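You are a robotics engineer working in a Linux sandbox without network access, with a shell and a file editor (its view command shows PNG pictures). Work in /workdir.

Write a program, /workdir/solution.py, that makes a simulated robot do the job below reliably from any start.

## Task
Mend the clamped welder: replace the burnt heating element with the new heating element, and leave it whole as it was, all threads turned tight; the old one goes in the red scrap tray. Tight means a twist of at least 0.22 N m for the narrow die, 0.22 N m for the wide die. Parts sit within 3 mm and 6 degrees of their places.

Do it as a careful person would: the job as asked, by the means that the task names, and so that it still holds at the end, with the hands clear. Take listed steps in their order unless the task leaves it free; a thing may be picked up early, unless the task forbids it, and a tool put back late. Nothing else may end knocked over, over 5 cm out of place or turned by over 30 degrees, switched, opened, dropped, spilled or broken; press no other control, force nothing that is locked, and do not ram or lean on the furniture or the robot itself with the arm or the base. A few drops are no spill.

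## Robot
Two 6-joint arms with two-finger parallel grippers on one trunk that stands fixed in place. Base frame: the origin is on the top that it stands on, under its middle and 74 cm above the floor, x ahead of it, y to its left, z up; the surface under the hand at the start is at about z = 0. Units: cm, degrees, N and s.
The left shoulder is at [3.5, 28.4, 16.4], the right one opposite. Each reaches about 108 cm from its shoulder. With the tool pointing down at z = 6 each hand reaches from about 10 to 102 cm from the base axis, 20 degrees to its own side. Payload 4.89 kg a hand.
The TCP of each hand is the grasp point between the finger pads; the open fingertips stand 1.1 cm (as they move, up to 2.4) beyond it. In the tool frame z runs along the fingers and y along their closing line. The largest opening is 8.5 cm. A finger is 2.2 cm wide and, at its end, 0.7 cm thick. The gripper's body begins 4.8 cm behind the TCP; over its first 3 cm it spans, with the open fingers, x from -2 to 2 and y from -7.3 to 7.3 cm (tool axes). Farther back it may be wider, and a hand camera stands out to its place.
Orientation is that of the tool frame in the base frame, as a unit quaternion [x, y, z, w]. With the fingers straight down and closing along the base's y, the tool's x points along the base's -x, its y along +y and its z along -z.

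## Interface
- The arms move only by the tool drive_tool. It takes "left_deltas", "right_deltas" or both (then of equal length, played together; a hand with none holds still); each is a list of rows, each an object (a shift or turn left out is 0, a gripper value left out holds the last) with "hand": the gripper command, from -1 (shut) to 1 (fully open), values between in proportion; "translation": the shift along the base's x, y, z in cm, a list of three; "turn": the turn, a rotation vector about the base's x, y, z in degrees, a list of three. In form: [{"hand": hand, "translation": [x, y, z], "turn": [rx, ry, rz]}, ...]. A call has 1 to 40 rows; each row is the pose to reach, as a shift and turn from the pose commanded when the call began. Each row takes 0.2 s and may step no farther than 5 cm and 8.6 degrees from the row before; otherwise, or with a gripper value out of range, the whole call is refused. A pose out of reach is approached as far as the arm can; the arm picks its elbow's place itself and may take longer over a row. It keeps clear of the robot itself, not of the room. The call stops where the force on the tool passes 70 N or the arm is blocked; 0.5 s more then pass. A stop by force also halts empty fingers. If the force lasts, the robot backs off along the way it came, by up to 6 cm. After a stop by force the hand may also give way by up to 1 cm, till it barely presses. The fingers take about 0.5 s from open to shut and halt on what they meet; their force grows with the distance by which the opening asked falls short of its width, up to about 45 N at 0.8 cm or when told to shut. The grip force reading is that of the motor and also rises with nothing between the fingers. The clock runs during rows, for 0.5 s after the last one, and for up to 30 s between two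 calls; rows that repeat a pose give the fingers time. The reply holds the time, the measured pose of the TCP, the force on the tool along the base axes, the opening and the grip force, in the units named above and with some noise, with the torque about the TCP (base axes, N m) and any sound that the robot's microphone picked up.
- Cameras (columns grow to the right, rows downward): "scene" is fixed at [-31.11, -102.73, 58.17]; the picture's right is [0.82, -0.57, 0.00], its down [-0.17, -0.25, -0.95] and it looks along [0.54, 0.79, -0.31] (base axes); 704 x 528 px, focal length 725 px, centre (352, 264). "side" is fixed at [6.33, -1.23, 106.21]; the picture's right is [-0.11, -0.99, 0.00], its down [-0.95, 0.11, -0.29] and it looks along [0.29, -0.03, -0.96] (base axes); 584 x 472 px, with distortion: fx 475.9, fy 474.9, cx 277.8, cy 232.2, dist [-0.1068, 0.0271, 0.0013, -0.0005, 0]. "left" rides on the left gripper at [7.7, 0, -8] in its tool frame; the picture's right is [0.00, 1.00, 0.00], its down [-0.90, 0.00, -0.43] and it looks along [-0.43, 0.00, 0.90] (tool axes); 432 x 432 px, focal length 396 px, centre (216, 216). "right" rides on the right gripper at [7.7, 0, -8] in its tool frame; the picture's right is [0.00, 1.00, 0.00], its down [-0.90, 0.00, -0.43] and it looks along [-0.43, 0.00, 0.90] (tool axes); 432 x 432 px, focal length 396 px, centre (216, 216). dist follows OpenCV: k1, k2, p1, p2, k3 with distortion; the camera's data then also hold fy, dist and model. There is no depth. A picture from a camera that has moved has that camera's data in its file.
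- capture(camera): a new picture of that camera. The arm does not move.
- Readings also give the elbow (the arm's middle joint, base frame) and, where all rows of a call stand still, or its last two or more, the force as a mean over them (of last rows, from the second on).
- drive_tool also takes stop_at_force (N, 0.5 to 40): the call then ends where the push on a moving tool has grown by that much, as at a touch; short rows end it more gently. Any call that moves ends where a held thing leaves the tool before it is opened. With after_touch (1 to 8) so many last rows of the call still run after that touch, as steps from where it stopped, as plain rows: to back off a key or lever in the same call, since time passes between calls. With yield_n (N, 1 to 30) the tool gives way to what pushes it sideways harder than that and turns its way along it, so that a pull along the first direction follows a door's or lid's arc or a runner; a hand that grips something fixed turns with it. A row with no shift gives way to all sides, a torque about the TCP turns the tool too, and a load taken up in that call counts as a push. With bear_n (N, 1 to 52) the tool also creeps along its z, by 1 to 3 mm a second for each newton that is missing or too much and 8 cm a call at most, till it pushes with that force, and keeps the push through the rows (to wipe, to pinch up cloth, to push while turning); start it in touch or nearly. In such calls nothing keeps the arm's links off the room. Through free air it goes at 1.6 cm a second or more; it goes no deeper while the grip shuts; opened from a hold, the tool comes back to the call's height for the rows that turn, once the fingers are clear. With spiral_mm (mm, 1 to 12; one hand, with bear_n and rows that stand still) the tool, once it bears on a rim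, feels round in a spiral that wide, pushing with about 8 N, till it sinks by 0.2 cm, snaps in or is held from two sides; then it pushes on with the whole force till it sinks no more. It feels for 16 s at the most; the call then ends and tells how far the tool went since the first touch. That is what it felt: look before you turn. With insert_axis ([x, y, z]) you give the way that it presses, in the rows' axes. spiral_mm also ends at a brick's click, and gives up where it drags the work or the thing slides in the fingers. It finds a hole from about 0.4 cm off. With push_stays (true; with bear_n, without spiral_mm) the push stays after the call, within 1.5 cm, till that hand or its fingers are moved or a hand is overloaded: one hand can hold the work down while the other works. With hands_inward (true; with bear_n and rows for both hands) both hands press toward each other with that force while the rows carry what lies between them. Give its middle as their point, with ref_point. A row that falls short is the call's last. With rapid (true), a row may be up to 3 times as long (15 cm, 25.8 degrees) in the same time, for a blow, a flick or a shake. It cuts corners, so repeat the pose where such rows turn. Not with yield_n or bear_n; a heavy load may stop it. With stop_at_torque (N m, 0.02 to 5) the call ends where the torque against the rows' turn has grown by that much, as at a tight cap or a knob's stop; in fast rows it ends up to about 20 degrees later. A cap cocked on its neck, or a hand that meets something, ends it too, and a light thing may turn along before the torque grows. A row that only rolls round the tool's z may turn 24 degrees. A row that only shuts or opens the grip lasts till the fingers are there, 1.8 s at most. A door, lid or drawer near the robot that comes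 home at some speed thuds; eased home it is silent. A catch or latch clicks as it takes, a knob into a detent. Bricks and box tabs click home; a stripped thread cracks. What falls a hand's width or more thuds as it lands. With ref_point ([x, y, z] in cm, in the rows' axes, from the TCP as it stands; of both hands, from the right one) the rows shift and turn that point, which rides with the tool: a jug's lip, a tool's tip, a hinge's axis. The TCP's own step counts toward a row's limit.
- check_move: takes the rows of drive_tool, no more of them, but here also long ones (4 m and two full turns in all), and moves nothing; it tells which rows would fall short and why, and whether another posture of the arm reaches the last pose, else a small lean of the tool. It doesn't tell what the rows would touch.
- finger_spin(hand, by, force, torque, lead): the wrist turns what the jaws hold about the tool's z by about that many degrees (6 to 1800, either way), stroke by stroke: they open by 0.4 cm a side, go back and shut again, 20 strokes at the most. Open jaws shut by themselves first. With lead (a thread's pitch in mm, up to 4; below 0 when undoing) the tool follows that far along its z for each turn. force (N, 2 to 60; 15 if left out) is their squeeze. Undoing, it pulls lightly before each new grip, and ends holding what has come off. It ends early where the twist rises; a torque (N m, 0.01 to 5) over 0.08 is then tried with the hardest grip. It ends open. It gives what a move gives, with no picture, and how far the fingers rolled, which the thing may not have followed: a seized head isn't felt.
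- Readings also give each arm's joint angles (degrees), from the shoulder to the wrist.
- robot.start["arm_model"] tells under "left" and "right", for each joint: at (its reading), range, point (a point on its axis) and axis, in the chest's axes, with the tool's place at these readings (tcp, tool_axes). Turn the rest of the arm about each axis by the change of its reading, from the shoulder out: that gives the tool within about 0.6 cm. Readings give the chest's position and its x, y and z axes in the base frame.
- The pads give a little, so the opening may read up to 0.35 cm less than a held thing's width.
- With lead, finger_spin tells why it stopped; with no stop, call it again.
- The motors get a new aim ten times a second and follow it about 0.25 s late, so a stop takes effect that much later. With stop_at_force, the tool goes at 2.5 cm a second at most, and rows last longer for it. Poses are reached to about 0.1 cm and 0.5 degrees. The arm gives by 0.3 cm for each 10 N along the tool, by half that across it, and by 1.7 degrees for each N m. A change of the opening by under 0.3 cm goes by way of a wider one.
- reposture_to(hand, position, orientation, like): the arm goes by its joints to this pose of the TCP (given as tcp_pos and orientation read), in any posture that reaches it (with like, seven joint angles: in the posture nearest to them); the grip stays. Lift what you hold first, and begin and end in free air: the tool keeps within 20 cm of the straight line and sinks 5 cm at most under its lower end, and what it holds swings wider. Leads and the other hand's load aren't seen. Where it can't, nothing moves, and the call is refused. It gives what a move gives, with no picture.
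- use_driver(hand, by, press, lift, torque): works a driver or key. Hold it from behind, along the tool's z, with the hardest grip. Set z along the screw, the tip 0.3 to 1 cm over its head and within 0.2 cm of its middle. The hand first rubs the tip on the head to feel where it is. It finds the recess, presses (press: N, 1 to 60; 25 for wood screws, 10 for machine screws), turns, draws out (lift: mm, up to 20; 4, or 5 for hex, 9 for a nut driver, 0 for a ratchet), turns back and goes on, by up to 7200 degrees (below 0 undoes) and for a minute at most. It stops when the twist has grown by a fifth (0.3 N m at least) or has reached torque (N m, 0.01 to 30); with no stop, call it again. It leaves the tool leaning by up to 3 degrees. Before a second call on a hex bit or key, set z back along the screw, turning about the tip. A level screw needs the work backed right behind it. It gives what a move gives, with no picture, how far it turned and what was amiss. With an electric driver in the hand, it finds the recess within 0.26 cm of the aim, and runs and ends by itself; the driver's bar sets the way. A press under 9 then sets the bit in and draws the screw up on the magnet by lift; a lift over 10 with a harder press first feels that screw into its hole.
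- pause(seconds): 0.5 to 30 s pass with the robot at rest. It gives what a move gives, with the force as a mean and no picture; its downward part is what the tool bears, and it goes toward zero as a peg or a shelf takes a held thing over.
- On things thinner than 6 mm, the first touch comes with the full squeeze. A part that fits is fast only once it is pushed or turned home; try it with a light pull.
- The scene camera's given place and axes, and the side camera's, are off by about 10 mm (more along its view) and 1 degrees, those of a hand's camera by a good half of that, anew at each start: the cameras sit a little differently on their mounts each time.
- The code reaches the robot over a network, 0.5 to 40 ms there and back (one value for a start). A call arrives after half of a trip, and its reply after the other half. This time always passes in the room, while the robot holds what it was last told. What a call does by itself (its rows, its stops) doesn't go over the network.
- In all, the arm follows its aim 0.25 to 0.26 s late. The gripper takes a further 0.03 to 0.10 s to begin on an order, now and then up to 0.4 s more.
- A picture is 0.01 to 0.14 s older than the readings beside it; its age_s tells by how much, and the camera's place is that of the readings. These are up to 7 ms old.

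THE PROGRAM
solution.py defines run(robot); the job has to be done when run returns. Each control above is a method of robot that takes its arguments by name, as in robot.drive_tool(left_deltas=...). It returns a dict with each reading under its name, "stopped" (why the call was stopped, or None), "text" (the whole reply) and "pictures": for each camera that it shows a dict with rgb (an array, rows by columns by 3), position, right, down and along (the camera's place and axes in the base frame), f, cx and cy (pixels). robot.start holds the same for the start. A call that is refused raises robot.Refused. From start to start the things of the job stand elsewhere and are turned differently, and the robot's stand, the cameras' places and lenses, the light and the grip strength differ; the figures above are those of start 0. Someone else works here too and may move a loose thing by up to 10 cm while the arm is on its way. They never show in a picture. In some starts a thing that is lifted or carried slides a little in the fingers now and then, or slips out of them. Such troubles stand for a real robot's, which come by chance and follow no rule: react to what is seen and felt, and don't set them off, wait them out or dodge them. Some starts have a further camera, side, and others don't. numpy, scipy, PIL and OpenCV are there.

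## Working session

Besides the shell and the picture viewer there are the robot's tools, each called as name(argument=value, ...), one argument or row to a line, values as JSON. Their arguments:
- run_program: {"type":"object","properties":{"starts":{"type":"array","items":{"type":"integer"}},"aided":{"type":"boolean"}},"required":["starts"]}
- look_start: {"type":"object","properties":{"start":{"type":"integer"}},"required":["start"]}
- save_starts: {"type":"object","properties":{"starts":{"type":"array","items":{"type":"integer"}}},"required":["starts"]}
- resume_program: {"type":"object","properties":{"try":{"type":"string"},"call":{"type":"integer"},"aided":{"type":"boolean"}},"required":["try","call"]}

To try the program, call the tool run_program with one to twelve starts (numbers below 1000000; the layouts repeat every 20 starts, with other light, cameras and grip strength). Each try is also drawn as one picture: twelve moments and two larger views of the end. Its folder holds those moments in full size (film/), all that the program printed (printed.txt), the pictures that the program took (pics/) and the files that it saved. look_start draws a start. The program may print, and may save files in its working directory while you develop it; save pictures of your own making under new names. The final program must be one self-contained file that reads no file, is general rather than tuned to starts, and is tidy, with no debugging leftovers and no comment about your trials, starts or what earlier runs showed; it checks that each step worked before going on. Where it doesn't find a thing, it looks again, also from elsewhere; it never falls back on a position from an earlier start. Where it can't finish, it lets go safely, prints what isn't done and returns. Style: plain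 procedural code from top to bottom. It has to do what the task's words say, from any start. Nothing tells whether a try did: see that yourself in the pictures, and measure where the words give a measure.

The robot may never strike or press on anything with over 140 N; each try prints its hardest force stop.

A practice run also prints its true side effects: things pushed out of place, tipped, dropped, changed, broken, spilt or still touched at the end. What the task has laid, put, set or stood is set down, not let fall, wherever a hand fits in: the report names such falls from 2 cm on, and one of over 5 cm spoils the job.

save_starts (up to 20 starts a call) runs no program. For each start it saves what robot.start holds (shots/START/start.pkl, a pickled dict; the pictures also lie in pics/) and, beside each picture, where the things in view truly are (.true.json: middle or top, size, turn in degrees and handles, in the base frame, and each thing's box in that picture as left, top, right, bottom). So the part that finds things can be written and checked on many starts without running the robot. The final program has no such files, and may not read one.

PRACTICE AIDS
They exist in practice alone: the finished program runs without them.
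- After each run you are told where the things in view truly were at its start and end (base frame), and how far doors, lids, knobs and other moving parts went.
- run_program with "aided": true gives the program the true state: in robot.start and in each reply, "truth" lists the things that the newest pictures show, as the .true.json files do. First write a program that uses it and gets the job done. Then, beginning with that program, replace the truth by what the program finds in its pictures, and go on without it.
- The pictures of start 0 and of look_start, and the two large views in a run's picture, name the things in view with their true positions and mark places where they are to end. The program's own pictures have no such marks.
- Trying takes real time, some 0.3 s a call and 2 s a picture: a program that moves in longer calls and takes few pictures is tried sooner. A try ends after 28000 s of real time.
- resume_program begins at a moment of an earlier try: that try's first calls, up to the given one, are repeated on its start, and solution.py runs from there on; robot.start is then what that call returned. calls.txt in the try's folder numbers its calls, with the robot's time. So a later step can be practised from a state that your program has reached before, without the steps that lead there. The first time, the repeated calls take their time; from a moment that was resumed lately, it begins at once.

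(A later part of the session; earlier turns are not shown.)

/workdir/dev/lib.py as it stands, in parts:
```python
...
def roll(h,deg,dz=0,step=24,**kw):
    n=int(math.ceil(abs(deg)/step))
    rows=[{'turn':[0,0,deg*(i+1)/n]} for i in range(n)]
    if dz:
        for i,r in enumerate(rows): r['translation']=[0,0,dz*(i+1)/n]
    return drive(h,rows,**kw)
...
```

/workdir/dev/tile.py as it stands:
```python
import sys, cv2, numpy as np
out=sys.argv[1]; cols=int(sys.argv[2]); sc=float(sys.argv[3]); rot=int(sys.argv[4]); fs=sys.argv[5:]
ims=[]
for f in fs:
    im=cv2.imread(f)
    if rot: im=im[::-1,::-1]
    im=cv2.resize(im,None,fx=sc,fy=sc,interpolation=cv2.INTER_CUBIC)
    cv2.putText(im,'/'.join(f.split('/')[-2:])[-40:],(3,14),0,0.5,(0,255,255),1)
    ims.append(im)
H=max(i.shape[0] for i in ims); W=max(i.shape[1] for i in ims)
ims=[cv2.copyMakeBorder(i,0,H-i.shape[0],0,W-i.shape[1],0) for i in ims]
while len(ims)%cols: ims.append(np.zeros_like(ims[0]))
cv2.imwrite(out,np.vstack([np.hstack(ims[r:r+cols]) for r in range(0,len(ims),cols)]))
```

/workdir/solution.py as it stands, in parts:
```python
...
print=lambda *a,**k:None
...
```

View /workdir/dev/v1.png

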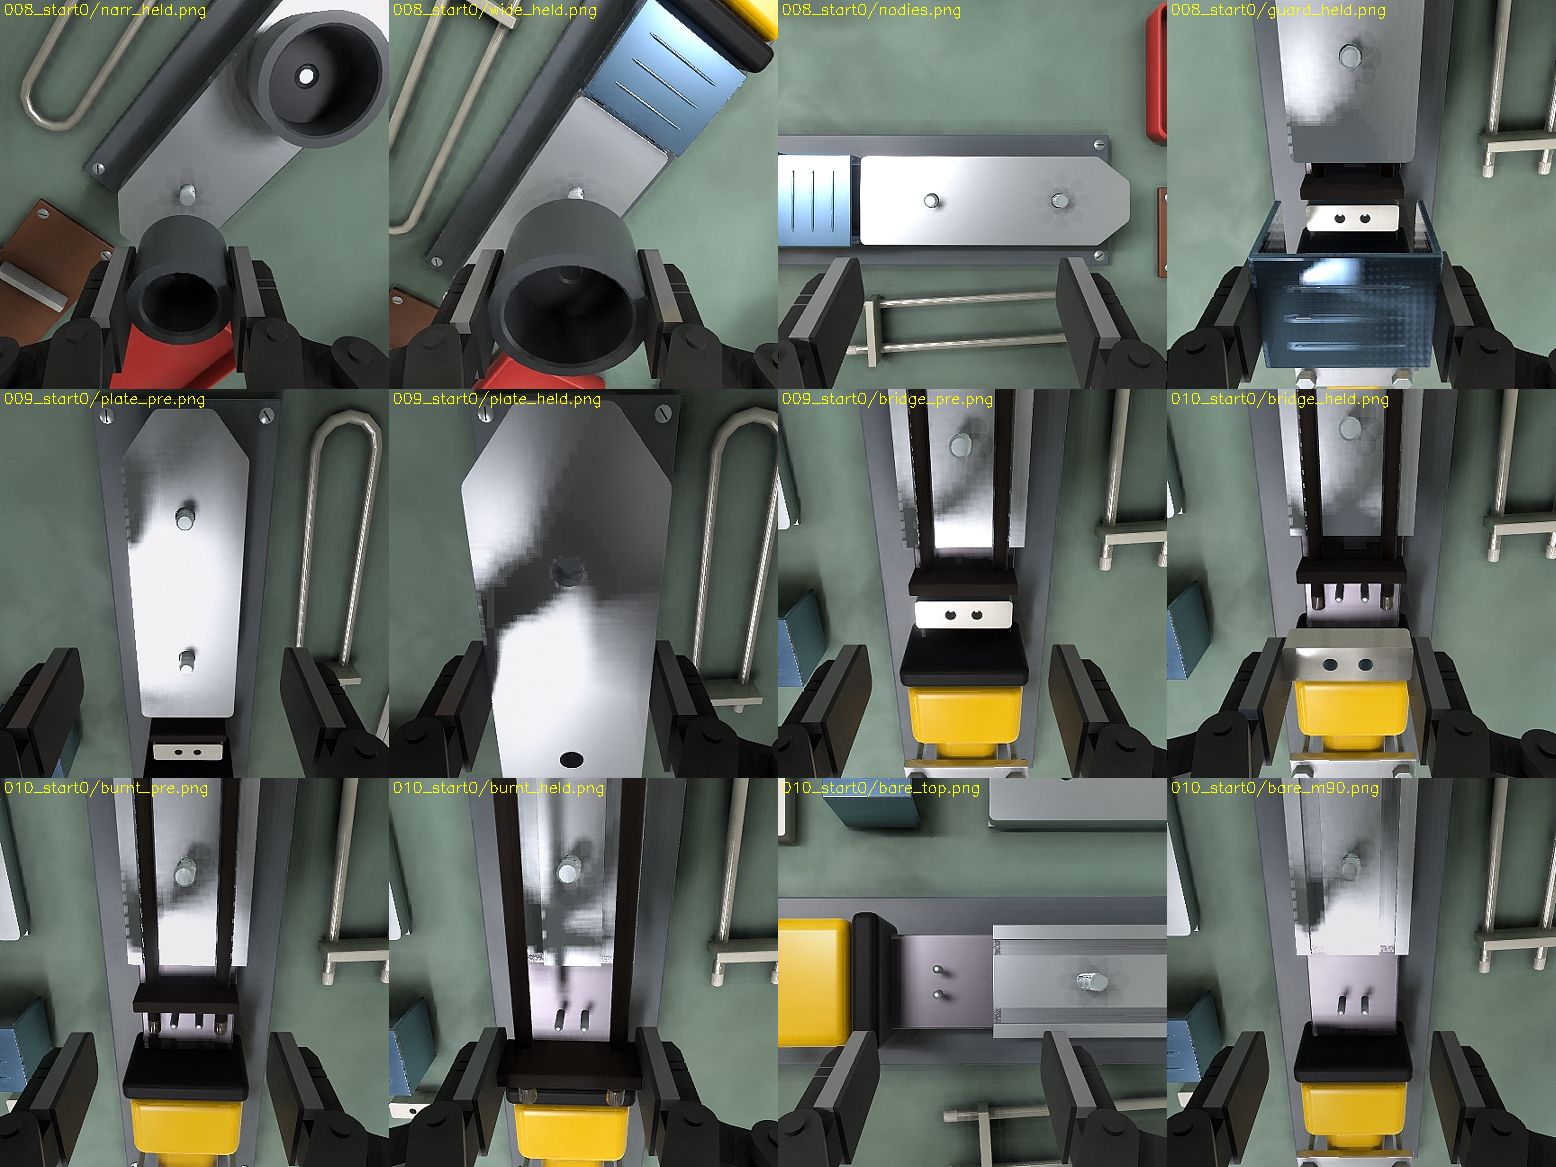

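```bash
cd /workdir
python3 - <<'E'
import pickle,glob,numpy as np
p=pickle.load(open('runs/015_start20/c0.pkl','rb')); print({k:(v if k not in('rgb','truth') else type(v)) for k,v in p.items()})
# did anything move during the data runs?
for d in sorted(glob.glob('runs/01[56]_*')):
    seen={}
    for n in 's0 s1 c0 c1 c2 c3 c4 n0 n1 n2 n3'.split():
        p=pickle.load(open(f'{d}/{n}.pkl','rb'))
        for t in p['truth']:
            if 'centre' in t: seen.setdefault(t['name'],[]).append((n,tuple(t['centre']),t['yaw'],t['tilt']))
    w=np.array(seen['upper half plate'][0][1]); e=seen['new heating element']
    print(d[-2:],w,np.round(np.array(e[0][1])-w*[1,1,0],1),e[0][2:],[ (k,v[0],v[-1]) for k,v in seen.items() if np.abs(np.array(v[0][1])-v[-1][1]).max()>0.15])
E
python3 dev/tile.py dev/v1.png 3 1.25 0 runs/002_start0/top_all.png runs/002_start0/obl_a.png runs/010_start0/bare_top2.png runs/010_start0/bare_obl.png runs/010_start0/bare_obl2.png runs/011_start0/new_held.png
```

```text
{'position': array([27.17, -5.13, 28.65]), 'right': (array([ 55.11, -45.02,  41.94]), array([[-1.,  0.,  0.],
       [ 0.,  1.,  0.],
       [ 0.,  0., -1.]])), 'down': array([9.057e-01, 7.000e-04, 4.240e-01]), 'along': array([ 4.240e-01, -1.000e-04, -9.057e-01]), 'f': 395.7, 'cx': 216.0, 'cy': 216.0, 'age_s': 0.033, 'rgb': <class 'numpy.ndarray'>, 'truth': <class 'list'>, 'left': (array([34.84, -5.18, 20.61]), array([[-9.99980e-01, -1.99998e-03, -5.99994e-03],
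       [-1.99998e-03,  9.99998e-01, -5.99994e-06],
       [ 5.99994e-03,  5.99994e-06, -9.99982e-01]]))}
20 [38.2 -3.   4.8] [ 9.3 -1.2  0.9] (-87.0, 0) []
21 [38.2 -3.   4.8] [ 7.8 16.9  1.2] (-84.0, 5) []
22 [38.2 -3.   4.8] [ 5.8 21.2  1.8] (-95.0, 23) []
23 [38.2  2.   4.8] [ 4.9 29.1  2.1] (84.0, 16) []
24 [38.2 -3.   4.8] [ 4.4 19.8  1.9] (68.0, 20) []
25 [38.2  7.   4.8] [ 7.3 25.1  1.8] (-72.0, 12) []
26 [33.2  7.   4.8] [ 8.7 13.6  1.7] (109.0, 24) []
27 [28.2 -3.   4.8] [11.1 28.8  1.8] (-179.0, 7) []
28 [33.2  2.   4.8] [ 2.5 24.7  2.5] (-90.0, 0) []
29 [33.2 -3.   4.8] [ 7.5 25.8  1.8] (-115.0, 6) []
30 [38.2  2.   4.8] [ 5.7 25.1  2. ] (-64.0, 6) []
31 [38.2 -3.   4.8] [ 6.8 31.5  1.7] (-143.0, 18) []
32 [38.2 -3.   4.8] [ 5.4 24.9  2.5] (72.0, 19) []
33 [38.2  7.   4.8] [ 8.6 14.7  0.9] (-97.0, 0) []
34 [38.2 -3.   4.8] [ 3.9 16.8  2. ] (-103.0, 20) []
35 [38.2 -3.   4.8] [ 7.3 15.1  1.3] (-99.0, 9) []
36 [38.2  2.   4.8] [ 9.3 28.8  0.9] (87.0, 0) []
37 [38.2  2.   4.8] [ 5.7 25.1  2.4] (70.0, 18) []
38 [38.2 -3.   4.8] [ 2.5 24.7  2.5] (-90.0, 0) []
39 [38.2 -3.   4.8] [ 6.4 34.1  1.7] (-115.0, 18) []
```

View /workdir/dev/v1.png

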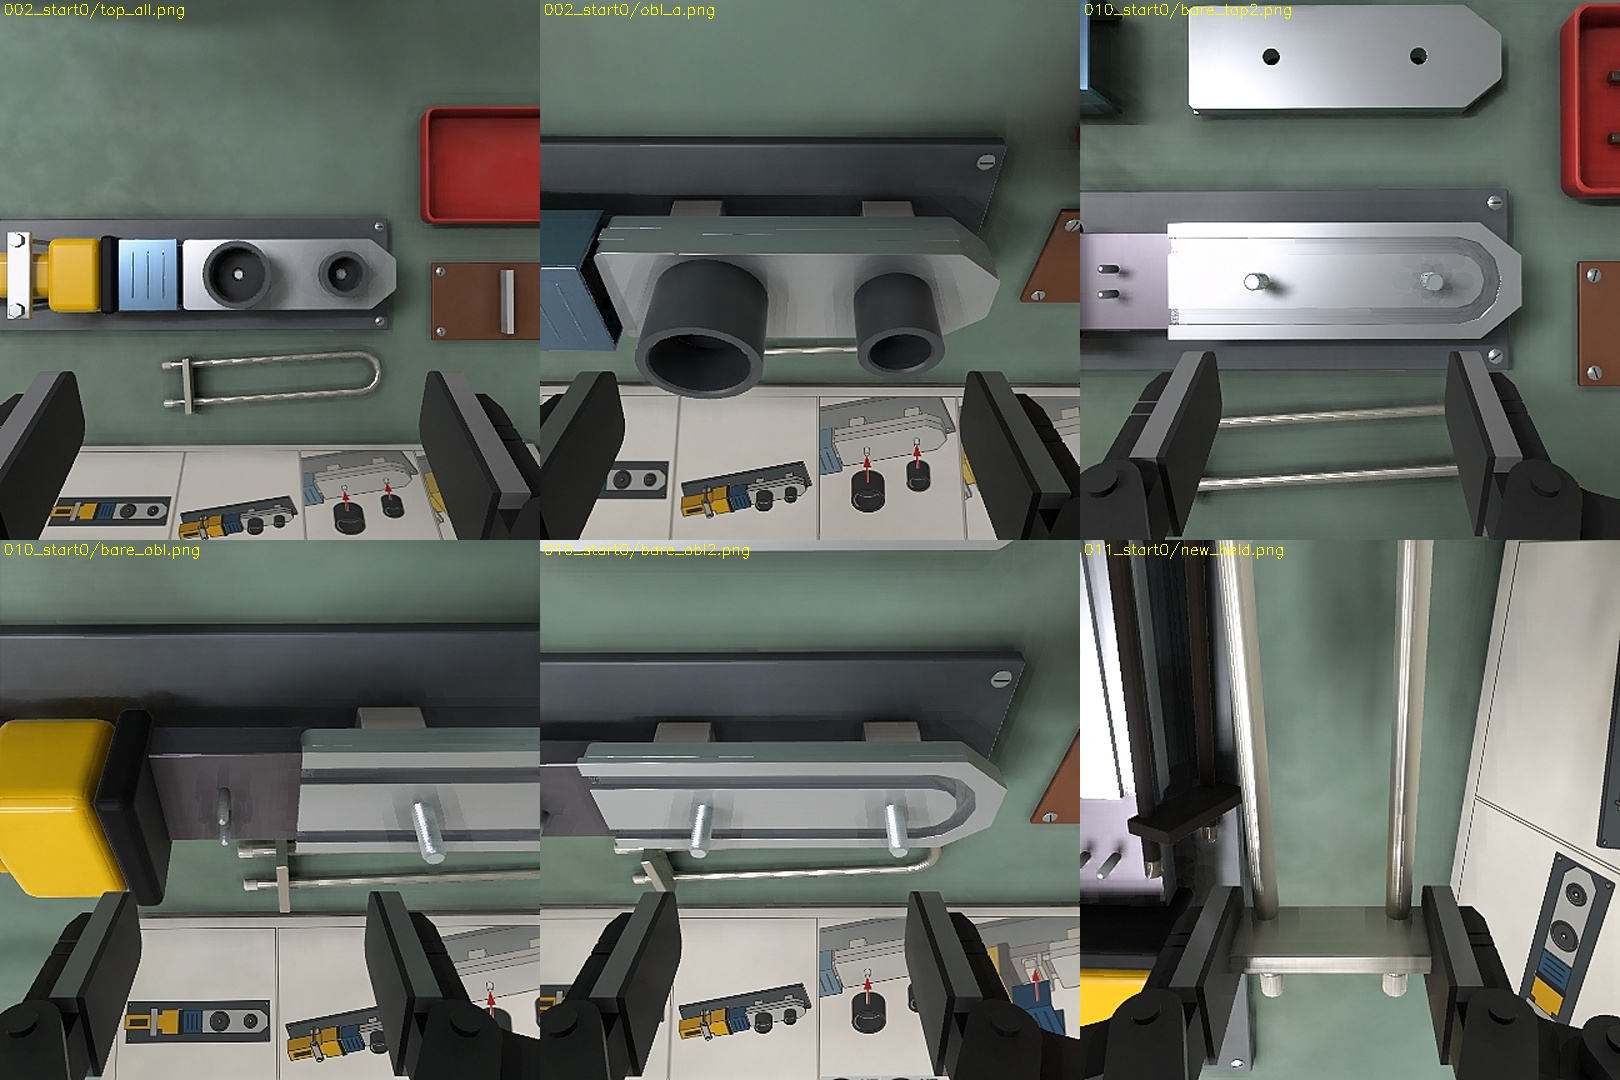

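```bash
cd /workdir; cut -c1-200 runs/011_start0/printed.txt | head -30; python3 - <<'E'
import pickle
for n in ['new_pre','new_held','new_in']:
    p=pickle.load(open(f'runs/011_start0/{n}.pkl','rb'))
    print(n,[(t['name'][:8],t['centre'],t['yaw'],t['tilt']) for t in p['truth'] if 'centre' in t and 'heat' in t['name']])
E
sed -n '/^def run/,$p' runs/010_start0/solution.py; tail -22 runs/010_start0/printed.txt | cut -c1-180
```

```text
at             t=298.0 p=[ 47.96 -11.74   2.34] e=[0.06 0.05 0.02] rv=[ -0.3   0.1 -86.9] F=[11.7, -1.3, 11.2] T=[0.02, 1.03, 0.1] gap=6.11 gf=0.1 stop=None
grip           t=299.5 p=[ 47.72 -11.74   2.15] e=[-0.18  0.05 -0.17] rv=[  0.1  -0.1 -87.1] F=[5.5, 0.4, 9.1] T=[0.01, 0.51, -0.04] gap=4.81 gf=44.6 stop=None
   T new heating element ([47.3, -4.2, 0.9], -87.0, 0, [-0.1, 2.0], [19.8, 4.8, 2.1])
held           t=301.2 p=[ 47.55 -11.7   12.55] e=[-0.35  0.09 -0.45] rv=[  0.6  -0.5 -87.1] F=[-0.3, -0.3, -1.6] T=[-0.01, 0.01, -0.02] gap=4.81 gf=44.6 stop=None
   T new heating element ([47.2, -4.1, 11.3], -87.0, 1, [10.3, 12.4], [19.8, 4.8, 2.1])
over           t=308.2 p=[ 38.18 -12.93   7.18] e=[-0.02 -0.03 -0.04] rv=[  0.1   0.3 -90.2] F=[0.5, 0.2, -1.7] T=[-0.04, 0.02, -0.04] gap=4.81 gf=44.7 stop=None
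   T new heating element ([38.2, -5.3, 6.0], -90.0, 0, [4.9, 7.0], [19.8, 4.8, 2.1])
seat           t=312.0 p=[ 38.24 -12.95   5.96] e=[0. 0. 0.] rv=[  0.1   0.4 -90.1] F=[-1.1, 0.0, -0.7] T=[-0.05, 0.0, 0.02] gap=4.81 gf=45.2 stop=stopped in row 16 (left hand):
['stops so far: 3, the hardest at 70 N', "stopped in row 16 (left hand): the force on the tool changed by as much as was asked; the commanded pose now lies on the row's line, as far along as the tool 
   T new heating element ([38.2, -5.4, 4.8], -90.0, 0, [3.7, 5.8], [19.8, 4.8, 2.1])
   T new heating element ([38.2, -5.4, 4.7], -90.0, 0, [3.7, 5.8], [19.8, 4.8, 2.1])
grip           t=324.3 p=[ 27.69 -24.62   2.25] e=[ 0.09 -0.02 -0.02] rv=[  0.3   0.3 -90.2] F=[-0.2, 0.3, -0.6] T=[0.03, -0.01, 0.0] gap=4.42 gf=44.8 stop=None
over           t=327.9 p=[ 38.22 -14.68   8.35] e=[ 0.02  0.02 -0.02] rv=[  0.1   0.1 -90.2] F=[-0.1, -0.2, 0.4] T=[0.03, 0.03, -0.01] gap=4.42 gf=44.9 stop=None
   T porcelain bridge ([38.2, -14.1, 6.7], -90.0, 1, [6.1, 7.3], [1.4, 4.4, 1.2])
seat           t=332.5 p=[ 38.22 -14.76   6.75] e=[0. 0. 0.] rv=[  0.3   0.3 -90.2] F=[0.9, 0.0, 0.3] T=[0.0, 0.03, -0.02] gap=4.42 gf=44.5 stop=stopped in row 20 (left hand):
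['stops so far: 3, the hardest at 70 N', "stopped in row 20 (left hand): the force on the tool changed by as much as was asked; the commanded pose now lies on the row's line, as far along as the tool 
   T porcelain bridge ([38.2, -14.2, 5.1], -90.0, 1, [4.5, 5.7], [1.4, 4.4, 1.2])
   T porcelain bridge ([38.2, -14.2, 5.1], -90.0, 0, [4.5, 5.7], [1.4, 4.4, 1.2])
grip           t=343.7 p=[26.08 -3.02  2.13] e=[-0.02 -0.02  0.  ] rv=[ -0.   -0.1 -90.2] F=[0.5, -0.4, 0.2] T=[-0.01, 0.06, -0.01] gap=5.61 gf=44.5 stop=None
over           t=349.1 p=[38.2  -2.99  8.93] e=[0.   0.01 0.  ] rv=[ -0.1  -0.1 -90.2] F=[-0.1, -0.3, -2.6] T=[-0.01, 0.0, 0.01] gap=5.61 gf=45.1 stop=None
   T upper half plate ([38.2, -2.9, 7.4], -90.0, 0, [6.8, 8.0], [17.0, 5.6, 1.2])
seat           t=355.5 p=[38.13 -3.    6.47] e=[0. 0. 0.] rv=[  0.1   0.1 -90.1] F=[0.4, -0.5, -2.6] T=[0.0, -0.01, 0.0] gap=5.61 gf=44.1 stop=stopped in row 29 (left hand):
['stops so far: 3, the hardest at 70 N', "stopped in row 29 (left hand): the force on the tool changed by as much as was asked; the commanded pose now lies on the row's line, as far along as the tool 
   T upper half plate ([38.2, -2.9, 4.9], -90.0, 0, [4.3, 5.6], [17.0, 5.6, 1.2])
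   T upper half plate ([38.2, -2.9, 4.9], -90.0, 1, [4.2, 5.6], [17.0, 5.6, 1.2])
grip           t=364.8 p=[ 26.01 -17.89   3.41] e=[0.01 0.01 0.01] rv=[  0.1   0.1 -90.2] F=[-0.6, -1.2, 0.8] T=[0.0, 0.02, 0.01] gap=5.6 gf=44.8 stop=None
over           t=368.2 p=[ 38.2  -14.07  10.14] e=[0.   0.03 0.14] rv=[  0.1   0.1 -90.2] F=[0.0, 0.2, -0.2] T=[-0.04, 0.0, -0.01] gap=5.6 gf=44.2 stop=None
   T terminal guard ([38.2, -14.1, 8.1], -90.0, 0, [6.3, 9.9], [4.6, 5.6, 3.7])
Traceback (most recent call last):
new_pre [('new heat', [47.5, -4.2, 0.9], -87.0, 0), ('burnt he', [38.8, -5.0, 5.6], -79.0, 19)]
new_held [('new heat', [47.2, -4.1, 11.3], -87.0, 1), ('burnt he', [42.0, -4.6, 3.3], -91.0, 65)]
new_in [('new heat', [38.2, -5.4, 4.7], -90.0, 0), ('burnt he', [43.9, -4.3, 1.5], -92.0, 19)]
def run(robot):
    init(robot)
    h='left'
    move(h,[38.2,-14.7,9],tool(-90),hand=hv(5.8))
    exact(h,[38.2,-14.7,4.55+ext(4.4)]); grip(h,0); show(h,'bridge grip'); 
    for i in range(3):
        r=rel(h,[0,0,0.15],hold=2); show(h,'pull'); print(extra(r))
    r=rel(h,[0,0,4],n=16,stop_at_force=25); show(h,'pull'); print(extra(r)); tr('porcelain bridge'); snap(h,'bridge_held')
    put(h,'porcelain bridge',[26,-26],2.2,6,tool(-90))
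    look(h,[38.2,-13,5],16,Ry(25.5)@DOWN,'nobridge_top')
    look(h,[38.2,-13,4.5],17,Ry(-25)@DOWN,'nobridge_obl')
    move(h,[38.2,-12.9,11],tool(-90),hand=hv(6.2)); snap(h,'burnt_pre')
    exact(h,[38.2,-12.9,3.9+ext(4.8)]); grip(h,0); show(h,'burnt grip'); snap(h,'burnt_grip')
    for i in range(3):
        r=rel(h,[0,0,0.15],hold=2); show(h,'pull'); print(extra(r))
    r=rel(h,[0,0,4],n=16,stop_at_force=25); show(h,'pull'); print(extra(r)); tr('burnt heating element'); snap(h,'burnt_held')
    move(h,[38.2,-12.9,14],hold=4); show(h,'held'); print(S['r']['left_mean force'])
    put(h,'burnt heating element',[28.7,21.5-7.6],2.7,6,tool(-90))
    look(h,[38.2,-13,5],16,Ry(25.5)@DOWN,'bare_top')
    look(h,[38.2,-3,5],22,Ry(25.5)@DOWN,'bare_top2')
    look(h,[38.2,-3,4.5],20,Ry(-25)@DOWN,'bare_obl2')
    look(h,[38.2,-13,4.5],17,Ry(-25)@DOWN,'bare_obl')
    move(h,[38.2,-12.9,12],tool(-90)); snap(h,'bare_m90')
nobridge_top   t=253.3 p=[ 31.2  -21.73   5.09] e=[0. 0. 0.] rv=[  2.5   7.1 -59.4] F=[-0.6, 0.2, 0.3] T=[0.05, -0.09, 0.04] gap=5.39 gf=1.0 stop=stopped in row 6 (left hand): 
nobridge_obl   t=255.7 p=[ 35.39 -13.01  11.06] e=[-0.04 -0.01 -0.24] rv=[ -2.  -24.6  -0.3] F=[0.2, 0.3, -1.4] T=[-0.01, 0.0, 0.0] gap=5.39 gf=0.0 stop=None
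burnt grip     t=262.2 p=[ 38.24 -12.91   6.  ] e=[-0.05  0.07 -0.14] rv=[ -1.3   1.5 -89.5] F=[-0.2, -0.4, -0.7] T=[-0.03, 0.01, 0.05] gap=4.85 gf=44.7 stop=None
pull           t=263.4 p=[ 38.26 -12.91   6.08] e=[-0.03  0.07 -0.21] rv=[ -1.4   1.5 -89.5] F=[0.2, -0.6, -0.5] T=[-0.05, 0.0, -0.01] gap=4.85 gf=44.5 stop=None
['stops so far: 1, the hardest at 85 N']
pull           t=264.5 p=[ 38.3  -12.85   6.22] e=[ 0.01  0.13 -0.22] rv=[ -1.4   1.5 -89.5] F=[0.0, -0.4, -0.9] T=[0.0, 0.03, 0.02] gap=4.85 gf=44.8 stop=None
['stops so far: 1, the hardest at 85 N']
pull           t=265.6 p=[ 38.29 -12.88   6.3 ] e=[ 0.    0.1  -0.29] rv=[ -1.4   1.5 -89.5] F=[0.3, 0.0, -0.9] T=[-0.01, 0.05, 0.01] gap=4.85 gf=44.6 stop=None
['stops so far: 1, the hardest at 85 N']
pull           t=269.4 p=[ 38.44 -13.    10.36] e=[ 0.15 -0.02 -0.23] rv=[ -1.4   1.5 -89.5] F=[-0.3, 0.8, -1.4] T=[-0.05, -0.01, -0.03] gap=4.85 gf=44.7 stop=None
['stops so far: 1, the hardest at 85 N']
   T burnt heating element ([38.4, -5.4, 9.0], -90.0, 0, [8.0, 10.1], [19.8, 4.8, 2.1])
held           t=270.9 p=[ 38.13 -12.97  13.67] e=[-0.07 -0.07 -0.33] rv=[ -1.4   1.5 -89.5] F=[0.7, 0.7, -0.9] T=[-0.03, 0.04, -0.03] gap=4.85 gf=44.7 stop=None
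[-0.1, 0.05, -0.32]
over           t=274.4 p=[28.84 14.06  3.44] e=[ 0.14  0.16 -0.06] rv=[ -1.4   1.5 -89.7] F=[0.1, -0.4, -1.2] T=[-0.01, -0.02, -0.01] gap=4.85 gf=45.3 stop=None
down           t=276.9 p=[28.81 13.88  2.61] e=[0. 0. 0.] rv=[ -1.3   1.4 -89.7] F=[-1.2, -0.7, 1.1] T=[-0.07, -0.03, -0.01] gap=4.85 gf=44.7 stop=stopped in row 10 (left hand):
   T burnt heating element ([28.8, 21.5, 1.3], -90.0, 0, [0.2, 2.4], [19.8, 4.8, 2.1])
   T burnt heating element ([28.8, 21.5, 1.3], -90.0, 0, [0.3, 2.3], [19.8, 4.8, 2.1])
bare_top       t=281.9 p=[ 41.5  -13.04  10.46] e=[-0.19 -0.04 -0.  ] rv=[ 0.3 25.9 -0.1] F=[-0.7, 0.0, 0.4] T=[0.01, 0.02, -0.01] gap=5.96 gf=0.0 stop=None
bare_top2      t=283.0 p=[41.47 -3.17 16.6 ] e=[-0.21 -0.17  0.14] rv=[-0.1 25.7 -0.1] F=[-0.5, 0.0, 0.1] T=[-0.01, -0.03, -0.01] gap=5.96 gf=0.0 stop=None
bare_obl2      t=285.0 p=[33.11 -3.07 13.29] e=[-0.   -0.07  0.08] rv=[  0.2 -24.8   0. ] F=[0.4, -0.1, -0.6] T=[0.01, -0.01, 0.0] gap=5.96 gf=0.1 stop=None
bare_obl       t=286.2 p=[ 35.39 -13.07  11.4 ] e=[-0.04 -0.07  0.1 ] rv=[  0.5 -24.7  -0.1] F=[-0.2, 0.1, -0.3] T=[0.01, -0.02, -0.03] gap=5.96 gf=0.0 stop=None
```

```bash
mkdir -p /workdir/src; cd /workdir; cat > src/10_geometry.py <<'E'
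import math

import cv2
import numpy as np
from scipy.spatial.transform import Rotation


# ---------------------------------------------------------------- poses

def frame(position=(0, 0, 0), turn=(0, 0, 0)):
    """A 4 x 4 pose from a position and a rotation vector in degrees."""
    pose = np.eye(4)
    pose[:3, :3] = Rotation.from_rotvec(np.array(turn, float), degrees=True).as_matrix()
    pose[:3, 3] = position
    return pose


def upright(x, y, z, yaw=0.0):
    return frame((x, y, z), (0, 0, yaw))


def inverse(pose):
    return np.linalg.inv(pose)


def carry(pose, points):
    """Points given in a frame, seen from outside it."""
    return np.asarray(points, float) @ pose[:3, :3].T + pose[:3, 3]


def turn_of(pose):
    return Rotation.from_matrix(pose[:3, :3]).as_rotvec(degrees=True)


def yaw_of(pose):
    return math.degrees(math.atan2(pose[1, 0], pose[0, 0]))


def tilt_of(pose):
    return math.degrees(math.acos(np.clip(pose[2, 2], -1, 1)))


def apart(first, second):
    """Distance and angle between two poses."""
    between = inverse(first) @ second
    return np.linalg.norm(between[:3, 3]), np.linalg.norm(turn_of(between))


def raised(pose, height):
    return frame((0, 0, height)) @ pose


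def unit(vectors):
    return vectors / (np.linalg.norm(vectors, axis=-1, keepdims=True) + 1e-12)


# ---------------------------------------------------------------- shapes
# A shape has edge samples (point, tangent and the normals of the two faces
# that meet there) and convex solids (rows of bounding planes).

SAMPLE_STEP = 0.2
UP = np.array([0.0, 0.0, 1.0])


def samples(*columns):
    return np.stack(np.broadcast_arrays(*columns), axis=-2).reshape(-1, 4, 3)


def walk(path):
    """Evenly spaced points along a polyline in the xy plane, with their tangents."""
    path = np.c_[np.array(path, float), np.zeros(len(path))]
    sides = np.diff(path, axis=0)
    ends = np.cumsum(np.linalg.norm(sides, axis=1))
    way = np.arange(SAMPLE_STEP / 2, ends[-1], SAMPLE_STEP)
    side = np.searchsorted(ends, way)
    tangents = unit(sides)[side]
    return path[side + 1] - tangents * (ends[side] - way)[:, None], tangents


def prism(outline, low, high):
    """An upright solid over a convex, counter-clockwise outline."""
    points, tangents = walk(outline + outline[:1])
    outward = np.cross(tangents, UP)
    corners = np.c_[outline, np.zeros(len(outline))]
    walls = unit(np.cross(np.roll(corners, -1, axis=0) - corners, UP))
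    heights = np.arange(low + SAMPLE_STEP / 2, high, SAMPLE_STEP)[:, None, None]
    edges = [samples(points + high * UP, tangents, outward, UP),
             samples(points + low * UP, tangents, outward, -UP),
             samples(corners + heights * UP, UP, walls, np.roll(walls, 1, axis=0))]
    planes = np.r_[np.c_[walls, -(walls * corners).sum(1)], [[0, 0, 1, -high], [0, 0, -1, low]]]
    return {"edges": np.concatenate(edges), "solids": [planes]}


def marking(outline, height):
    """A closed line on a level face, such as the rim of a hole."""
    points, tangents = walk(outline + outline[:1])
    return {"edges": samples(points + height * UP, tangents, UP, -UP), "solids": []}


def tube(path, height, radius):
    """A round rod along a level path; only its silhouette shows."""
    points, tangents = walk(path)
    outward = np.cross(tangents, UP)

    def around(shift):
        angles = np.radians(np.arange(0, 360, 15) + shift)[:, None, None]
        return np.cos(angles) * outward + np.sin(angles) * UP

    surface = points + height * UP + radius * around(0)
    return {"edges": samples(surface, tangents, around(-7.5), around(7.5)), "solids": []}


def arc(x, y, radius, first, last, count):
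    return [(x + radius * math.cos(a), y + radius * math.sin(a))
            for a in np.radians(np.linspace(first, last, count))]


def circle(x, y, radius):
    return arc(x, y, radius, 0, 360, 37)[:-1]


def oblong(near, far, half_width, y=0.0):
    return [(near, y - half_width), (far, y - half_width), (far, y + half_width), (near, y + half_width)]


def joined(*shapes):
    return {"edges": np.concatenate([shape["edges"] for shape in shapes]),
            "solids": [solid for shape in shapes for solid in shape["solids"]]}


def posed(shape, pose):
    edges = shape["edges"] @ pose[:3, :3].T
    edges[:, 0] += pose[:3, 3]
    return {"edges": edges, "solids": [solid @ inverse(pose) for solid in shape["solids"]]}


def unseen(shape):
    """A shape that hides and blocks but whose edges aren't looked for."""
    return {"edges": shape["edges"][:0], "solids": shape["solids"]}


def visible_edges(shape, eye, screens=()):
    """The edge samples that show from the point eye, past the shape itself and the screens."""
    edges = shape["edges"]
    rays = eye - edges[:, 0]
    facing = (edges[:, 2:] * rays[:, None]).sum(2) > 0
    sharp = (edges[:, 2] * edges[:, 3]).sum(1) < 0.7
    edges = edges[(facing[:, 0] != facing[:, 1]) | (sharp & facing[:, 0])]
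    for planes in [*shape["solids"], *screens]:
        depth = edges[:, 0] @ planes[:, :3].T + planes[:, 3] + 0.02
        rate = (eye - edges[:, 0]) @ planes[:, :3].T + 1e-9
        crossing = -depth / rate
        enters = np.where(rate < 0, crossing, 0).max(1, initial=0)
        leaves = np.where(rate > 0, crossing, 1).min(1, initial=1)
        edges = edges[enters >= leaves]
    return edges


def clearance(points, solids):
    """About how far each point is outside all the solids."""
    return np.min([(points @ planes[:, :3].T + planes[:, 3]).max(1) for planes in solids], axis=0)
E
cat > src/30_vision.py <<'E'


# ---------------------------------------------------------------- vision

def edge_field(image, blur):
    """Edge energy of a colour image by doubled direction, in units of the image's own grain."""
    mix = np.array([[1, 1, 1], [2, -2, 0], [1, 1, -2]], np.float32) / 3
    channels = cv2.GaussianBlur(image.astype(np.float32) @ mix.T, (0, 0), blur)
    across = cv2.Sobel(channels, cv2.CV_32F, 1, 0)
    down = cv2.Sobel(channels, cv2.CV_32F, 0, 1)
    field = np.dstack([(across ** 2 - down ** 2).sum(2), (2 * across * down).sum(2)])
    energy = np.linalg.norm(field, axis=2)
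    return field / (np.median(energy[energy > 0]) + 1.0)


def make_view(picture, tool, gap):
    """What the fitting needs of a hand-camera picture."""
    rgb = np.ascontiguousarray(picture["rgb"], np.uint8)
    if picture.get("dist") is not None:
        lens = [[picture["f"], 0, picture["cx"]], [0, picture.get("fy", picture["f"]), picture["cy"]], [0, 0, 1]]
        square = [[picture["f"], 0, picture["cx"]], [0, picture["f"], picture["cy"]], [0, 0, 1]]
        rgb = cv2.undistort(rgb, np.array(lens), np.array(picture["dist"], float), None, np.array(square))
    camera = frame(picture["position"])
    axes = np.array([picture["right"], picture["down"], picture["along"]], float)
    camera[:3, :3] = Rotation.from_matrix(axes.T).as_matrix()
    doubled = cv2.resize(rgb, None, fx=2, fy=2, interpolation=cv2.INTER_CUBIC)
    return {"rgb": rgb, "field": edge_field(doubled, 1.4), "camera": camera, "tool": tool,
            "f": picture["f"], "centre": np.array([picture["cx"], picture["cy"]]) - 0.5,
            "fingers": posed(fingers(gap, 0.2), tool)}


def project(view, to_camera, points):
    local = carry(to_camera, points)
    return local[..., :2] / np.maximum(local[..., 2:], 0.5) * view["f"] + view["centre"]


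def in_picture(view, pixels, border=3):
    size = np.array(view["rgb"].shape[1::-1])
    return ((pixels > border) & (pixels < size - 1 - border)).all(-1)


def match_edges(shape, pose, view, mount, reach, screens=()):
    """Pairs each visible edge sample with the best picture edge within about reach pixels."""
    camera = inverse(pose) @ view["camera"] @ mount
    edges = visible_edges(shape, camera[:3, 3], [solid @ pose for solid in [*view["fingers"]["solids"], *screens]])
    edges = edges[in_picture(view, project(view, inverse(camera), edges[:, 0]))]
    pixels = project(view, inverse(camera), edges[:, 0])
    along = unit(project(view, inverse(camera), edges[:, 0] + 0.01 * edges[:, 1]) - pixels)
    normals = along[:, ::-1] * [1, -1]
    if not len(edges):
        return edges[:, 0], pixels, normals, np.zeros(0), np.zeros(0)

    steps = np.arange(-2.5 * reach - 0.5, 2.5 * reach + 0.6, 0.5)
    grid = 2 * (pixels[:, None] + normals[:, None] * steps[:, None]) + 0.5
    field = cv2.remap(view["field"], grid.astype(np.float32), None, cv2.INTER_LINEAR)
    doubled = np.c_[normals[:, 0] ** 2 - normals[:, 1] ** 2, 2 * normals[:, 0] * normals[:, 1]]
    strength = np.sqrt(np.maximum((field * doubled[:, None]).sum(2), 0))
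    before, middle, after = strength[:, :-2], strength[:, 1:-1], strength[:, 2:]
    peaks = (middle > before) & (middle >= after)
    offsets = steps[1:-1] + 0.25 * (after - before) / np.maximum(2 * middle - before - after, 1e-6) * peaks
    merit = peaks * middle ** 2 / (middle ** 2 + 16) * np.exp(-0.5 * (offsets / reach) ** 2)
    best = np.arange(len(edges)), merit.argmax(1)
    return edges[:, 0], pixels, normals, offsets[best], merit[best]


def fit(shape, pose, views, mount, spread, reaches, mount_spread=1e-4, screens=()):
    """Moves a shape, and the camera on its mount if allowed, until the edges agree with the views.

    spread and mount_spread bound the three shifts and three turns; reaches are the
    shrinking search widths in pixels.  Returns the pose, the mount and a score from 0 to 1.
    """
    stiffness = np.diag(1 / np.r_[np.ones(6) * spread, np.ones(6) * mount_spread] ** 2)
    change = np.zeros(12)

    def state(values):
        return pose @ frame(values[:3], values[3:6]), mount @ frame(values[6:9], values[9:])

    for reach in reaches:
        now, seat = state(change)
        nudged = [state(change + 1e-3 * axis) for axis in np.eye(12)]
        normal, gradient, merits = stiffness.copy(), -stiffness @ change, []
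        for view in views:
            points, pixels, normals, offsets, merit = match_edges(shape, now, view, seat, reach, screens)
            moved = np.array([project(view, inverse(view["camera"] @ m) @ p, points) for p, m in nudged])
            slopes = ((moved - pixels) * normals).sum(2) / 1e-3
            weighted = slopes * merit / max(reach, 1.5) ** 2
            normal += weighted @ slopes.T
            gradient += weighted @ offsets
            merits.append(merit)
        change += np.linalg.solve(normal, gradient)
    merits = np.concatenate(merits)
    return *state(change), merits.sum() / (len(merits) + 10)
E
cat > dev/shapes_dev.py <<'E'
TOOL_DOWN = frame(turn=(0,180,0))
def tip_reach(gap):
    return float(np.interp(gap,[2,3.5,5.05,5.63,7.05,8.53],[2.4,2.29,2.09,1.97,1.62,1.06]))
def fingers(gap, margin):
    tip=tip_reach(gap); out=[]
    for s in (-1,1):
        o=[(gap/2-margin,-6),(gap/2+4.5,-6),(gap/2+4.5,tip-4),(gap/2+0.8+margin,tip+margin),(gap/2-margin,tip+margin)]
        out.append(posed(prism(o,-1.2-margin,1.2+margin), frame(turn=(0,0,90*s))@frame(turn=(90,0,0))))
    return joined(*out)
D=dict(bx0=-8.3,bx1=29.5,bw=4.5,bz=0.6, px0=-8.5,px1=8.5,pw=2.8,ptw=1.1,ptx=-6.0,pz=5.4,plz=3.0,
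  n_r=1.75,n_ri=1.25,n_z=8.3,w_r=2.5,w_ri=2.0,w_z=8.9,n_x=-4,w_x=4,g0=8.8,g1=13.4,gw=2.8,gz=6.3,gl=2.6,sx=-7.5,sy=3.7,sr=0.4)
def plate_outline(D):
    return [(D['px0'],-D['ptw']),(D['ptx'],-D['pw']),(D['px1'],-D['pw']),(D['px1'],D['pw']),(D['ptx'],D['pw']),(D['px0'],D['ptw'])]
def whole(D):
    return joined(prism(oblong(D['bx0'],D['bx1'],D['bw']),0,D['bz']),prism(plate_outline(D),D['plz'],D['pz']),
      prism(circle(D['n_x'],0,D['n_r']),D['pz'],D['n_z']),marking(circle(D['n_x'],0,D['n_ri']),D['n_z']),
      prism(circle(D['w_x'],0,D['w_r']),D['pz'],D['w_z']),marking(circle(D['w_x'],0,D['w_ri']),D['w_z']),
      prism(oblong(D['g0'],D['g1'],D['gw']),D['gl'],D['gz']),
      marking(circle(D['sx'],D['sy'],D['sr']),D['bz']+.05),marking(circle(D['sx'],-D['sy'],D['sr']),D['bz']+.05),
      unseen(prism(oblong(13.5,29,3.0),0.6,6.6)))
E
cat > dev/dv.py <<'E'
import pickle,glob,sys,time
for _f in ['src/10_geometry.py','src/30_vision.py']: exec(open('/workdir/'+_f).read())
np.set_printoptions(precision=2,suppress=True,linewidth=200)
def load(path,gap=8.5):
    p=pickle.load(open(path,'rb')); T=np.eye(4); T[:3,3],T[:3,:3]=p['left']
    p['right']=np.cross(p['down'],p['along'])
    v=make_view(p,T,gap); v['truth']={t['name']:t for t in (p['truth'] or []) if 'centre' in t}; return v
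def overlay(v,items,mount,sc=2,crop=None):
    im=cv2.resize(v['rgb'][:,:,::-1],None,fx=sc,fy=sc,interpolation=cv2.INTER_CUBIC)
    for shape,pose in items:
        P,px,n,off,m=match_edges(shape,pose,v,mount,1.0)
        for q,w in zip(px,m):
            c=((q+0.5)*sc-0.5)
            cv2.circle(im,(int(c[0]*16),int(c[1]*16)),14,(0,255,0) if w>0.5 else (255,0,255),-1,cv2.LINE_AA,4)
    return im
def sheet(ims,cols,out='/workdir/dev/v1.png'):
    ims=list(ims)
    H=max(i.shape[0] for i in ims); W=max(i.shape[1] for i in ims)
    ims=[cv2.copyMakeBorder(i,0,H-i.shape[0],0,W-i.shape[1],0) for i in ims]
    while len(ims)%cols: ims.append(np.zeros_like(ims[0]))
    cv2.imwrite(out,np.vstack([np.hstack(ims[r:r+cols]) for r in range(0,len(ims),cols)]))
RUNS=sorted(glob.glob('/workdir/runs/01[56]_*'))
def true_welder(v):
    c=v['truth']['upper half plate']['centre']; return upright(c[0],c[1],0,-90)
E
cat > dev/t1.py <<'E'
exec(open('/workdir/dev/dv.py').read()); exec(open('/workdir/dev/shapes_dev.py').read())
d=RUNS[0]; vs=[load(f'{d}/c{i}.pkl') for i in range(5)]
W=true_welder(vs[0]); sh=whole(D); t=time.time()
p,m,s=fit(sh,W,vs,np.eye(4),[.02]*3+[.05]*3,[12,12,8,8,5,5,3,3,2,2,1.5,1,1],[.6]*6)
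print(time.time()-t,m[:3,3],turn_of(m),s)
sheet([overlay(v,[(sh,p)],m) for v in vs[:4]],2)
E
python3 dev/t1.py
```

```text
0.6262831687927246 [-0.13 -0.48 -1.11] [-2.11 -0.45 -0.59] 0.4657696821075951
```

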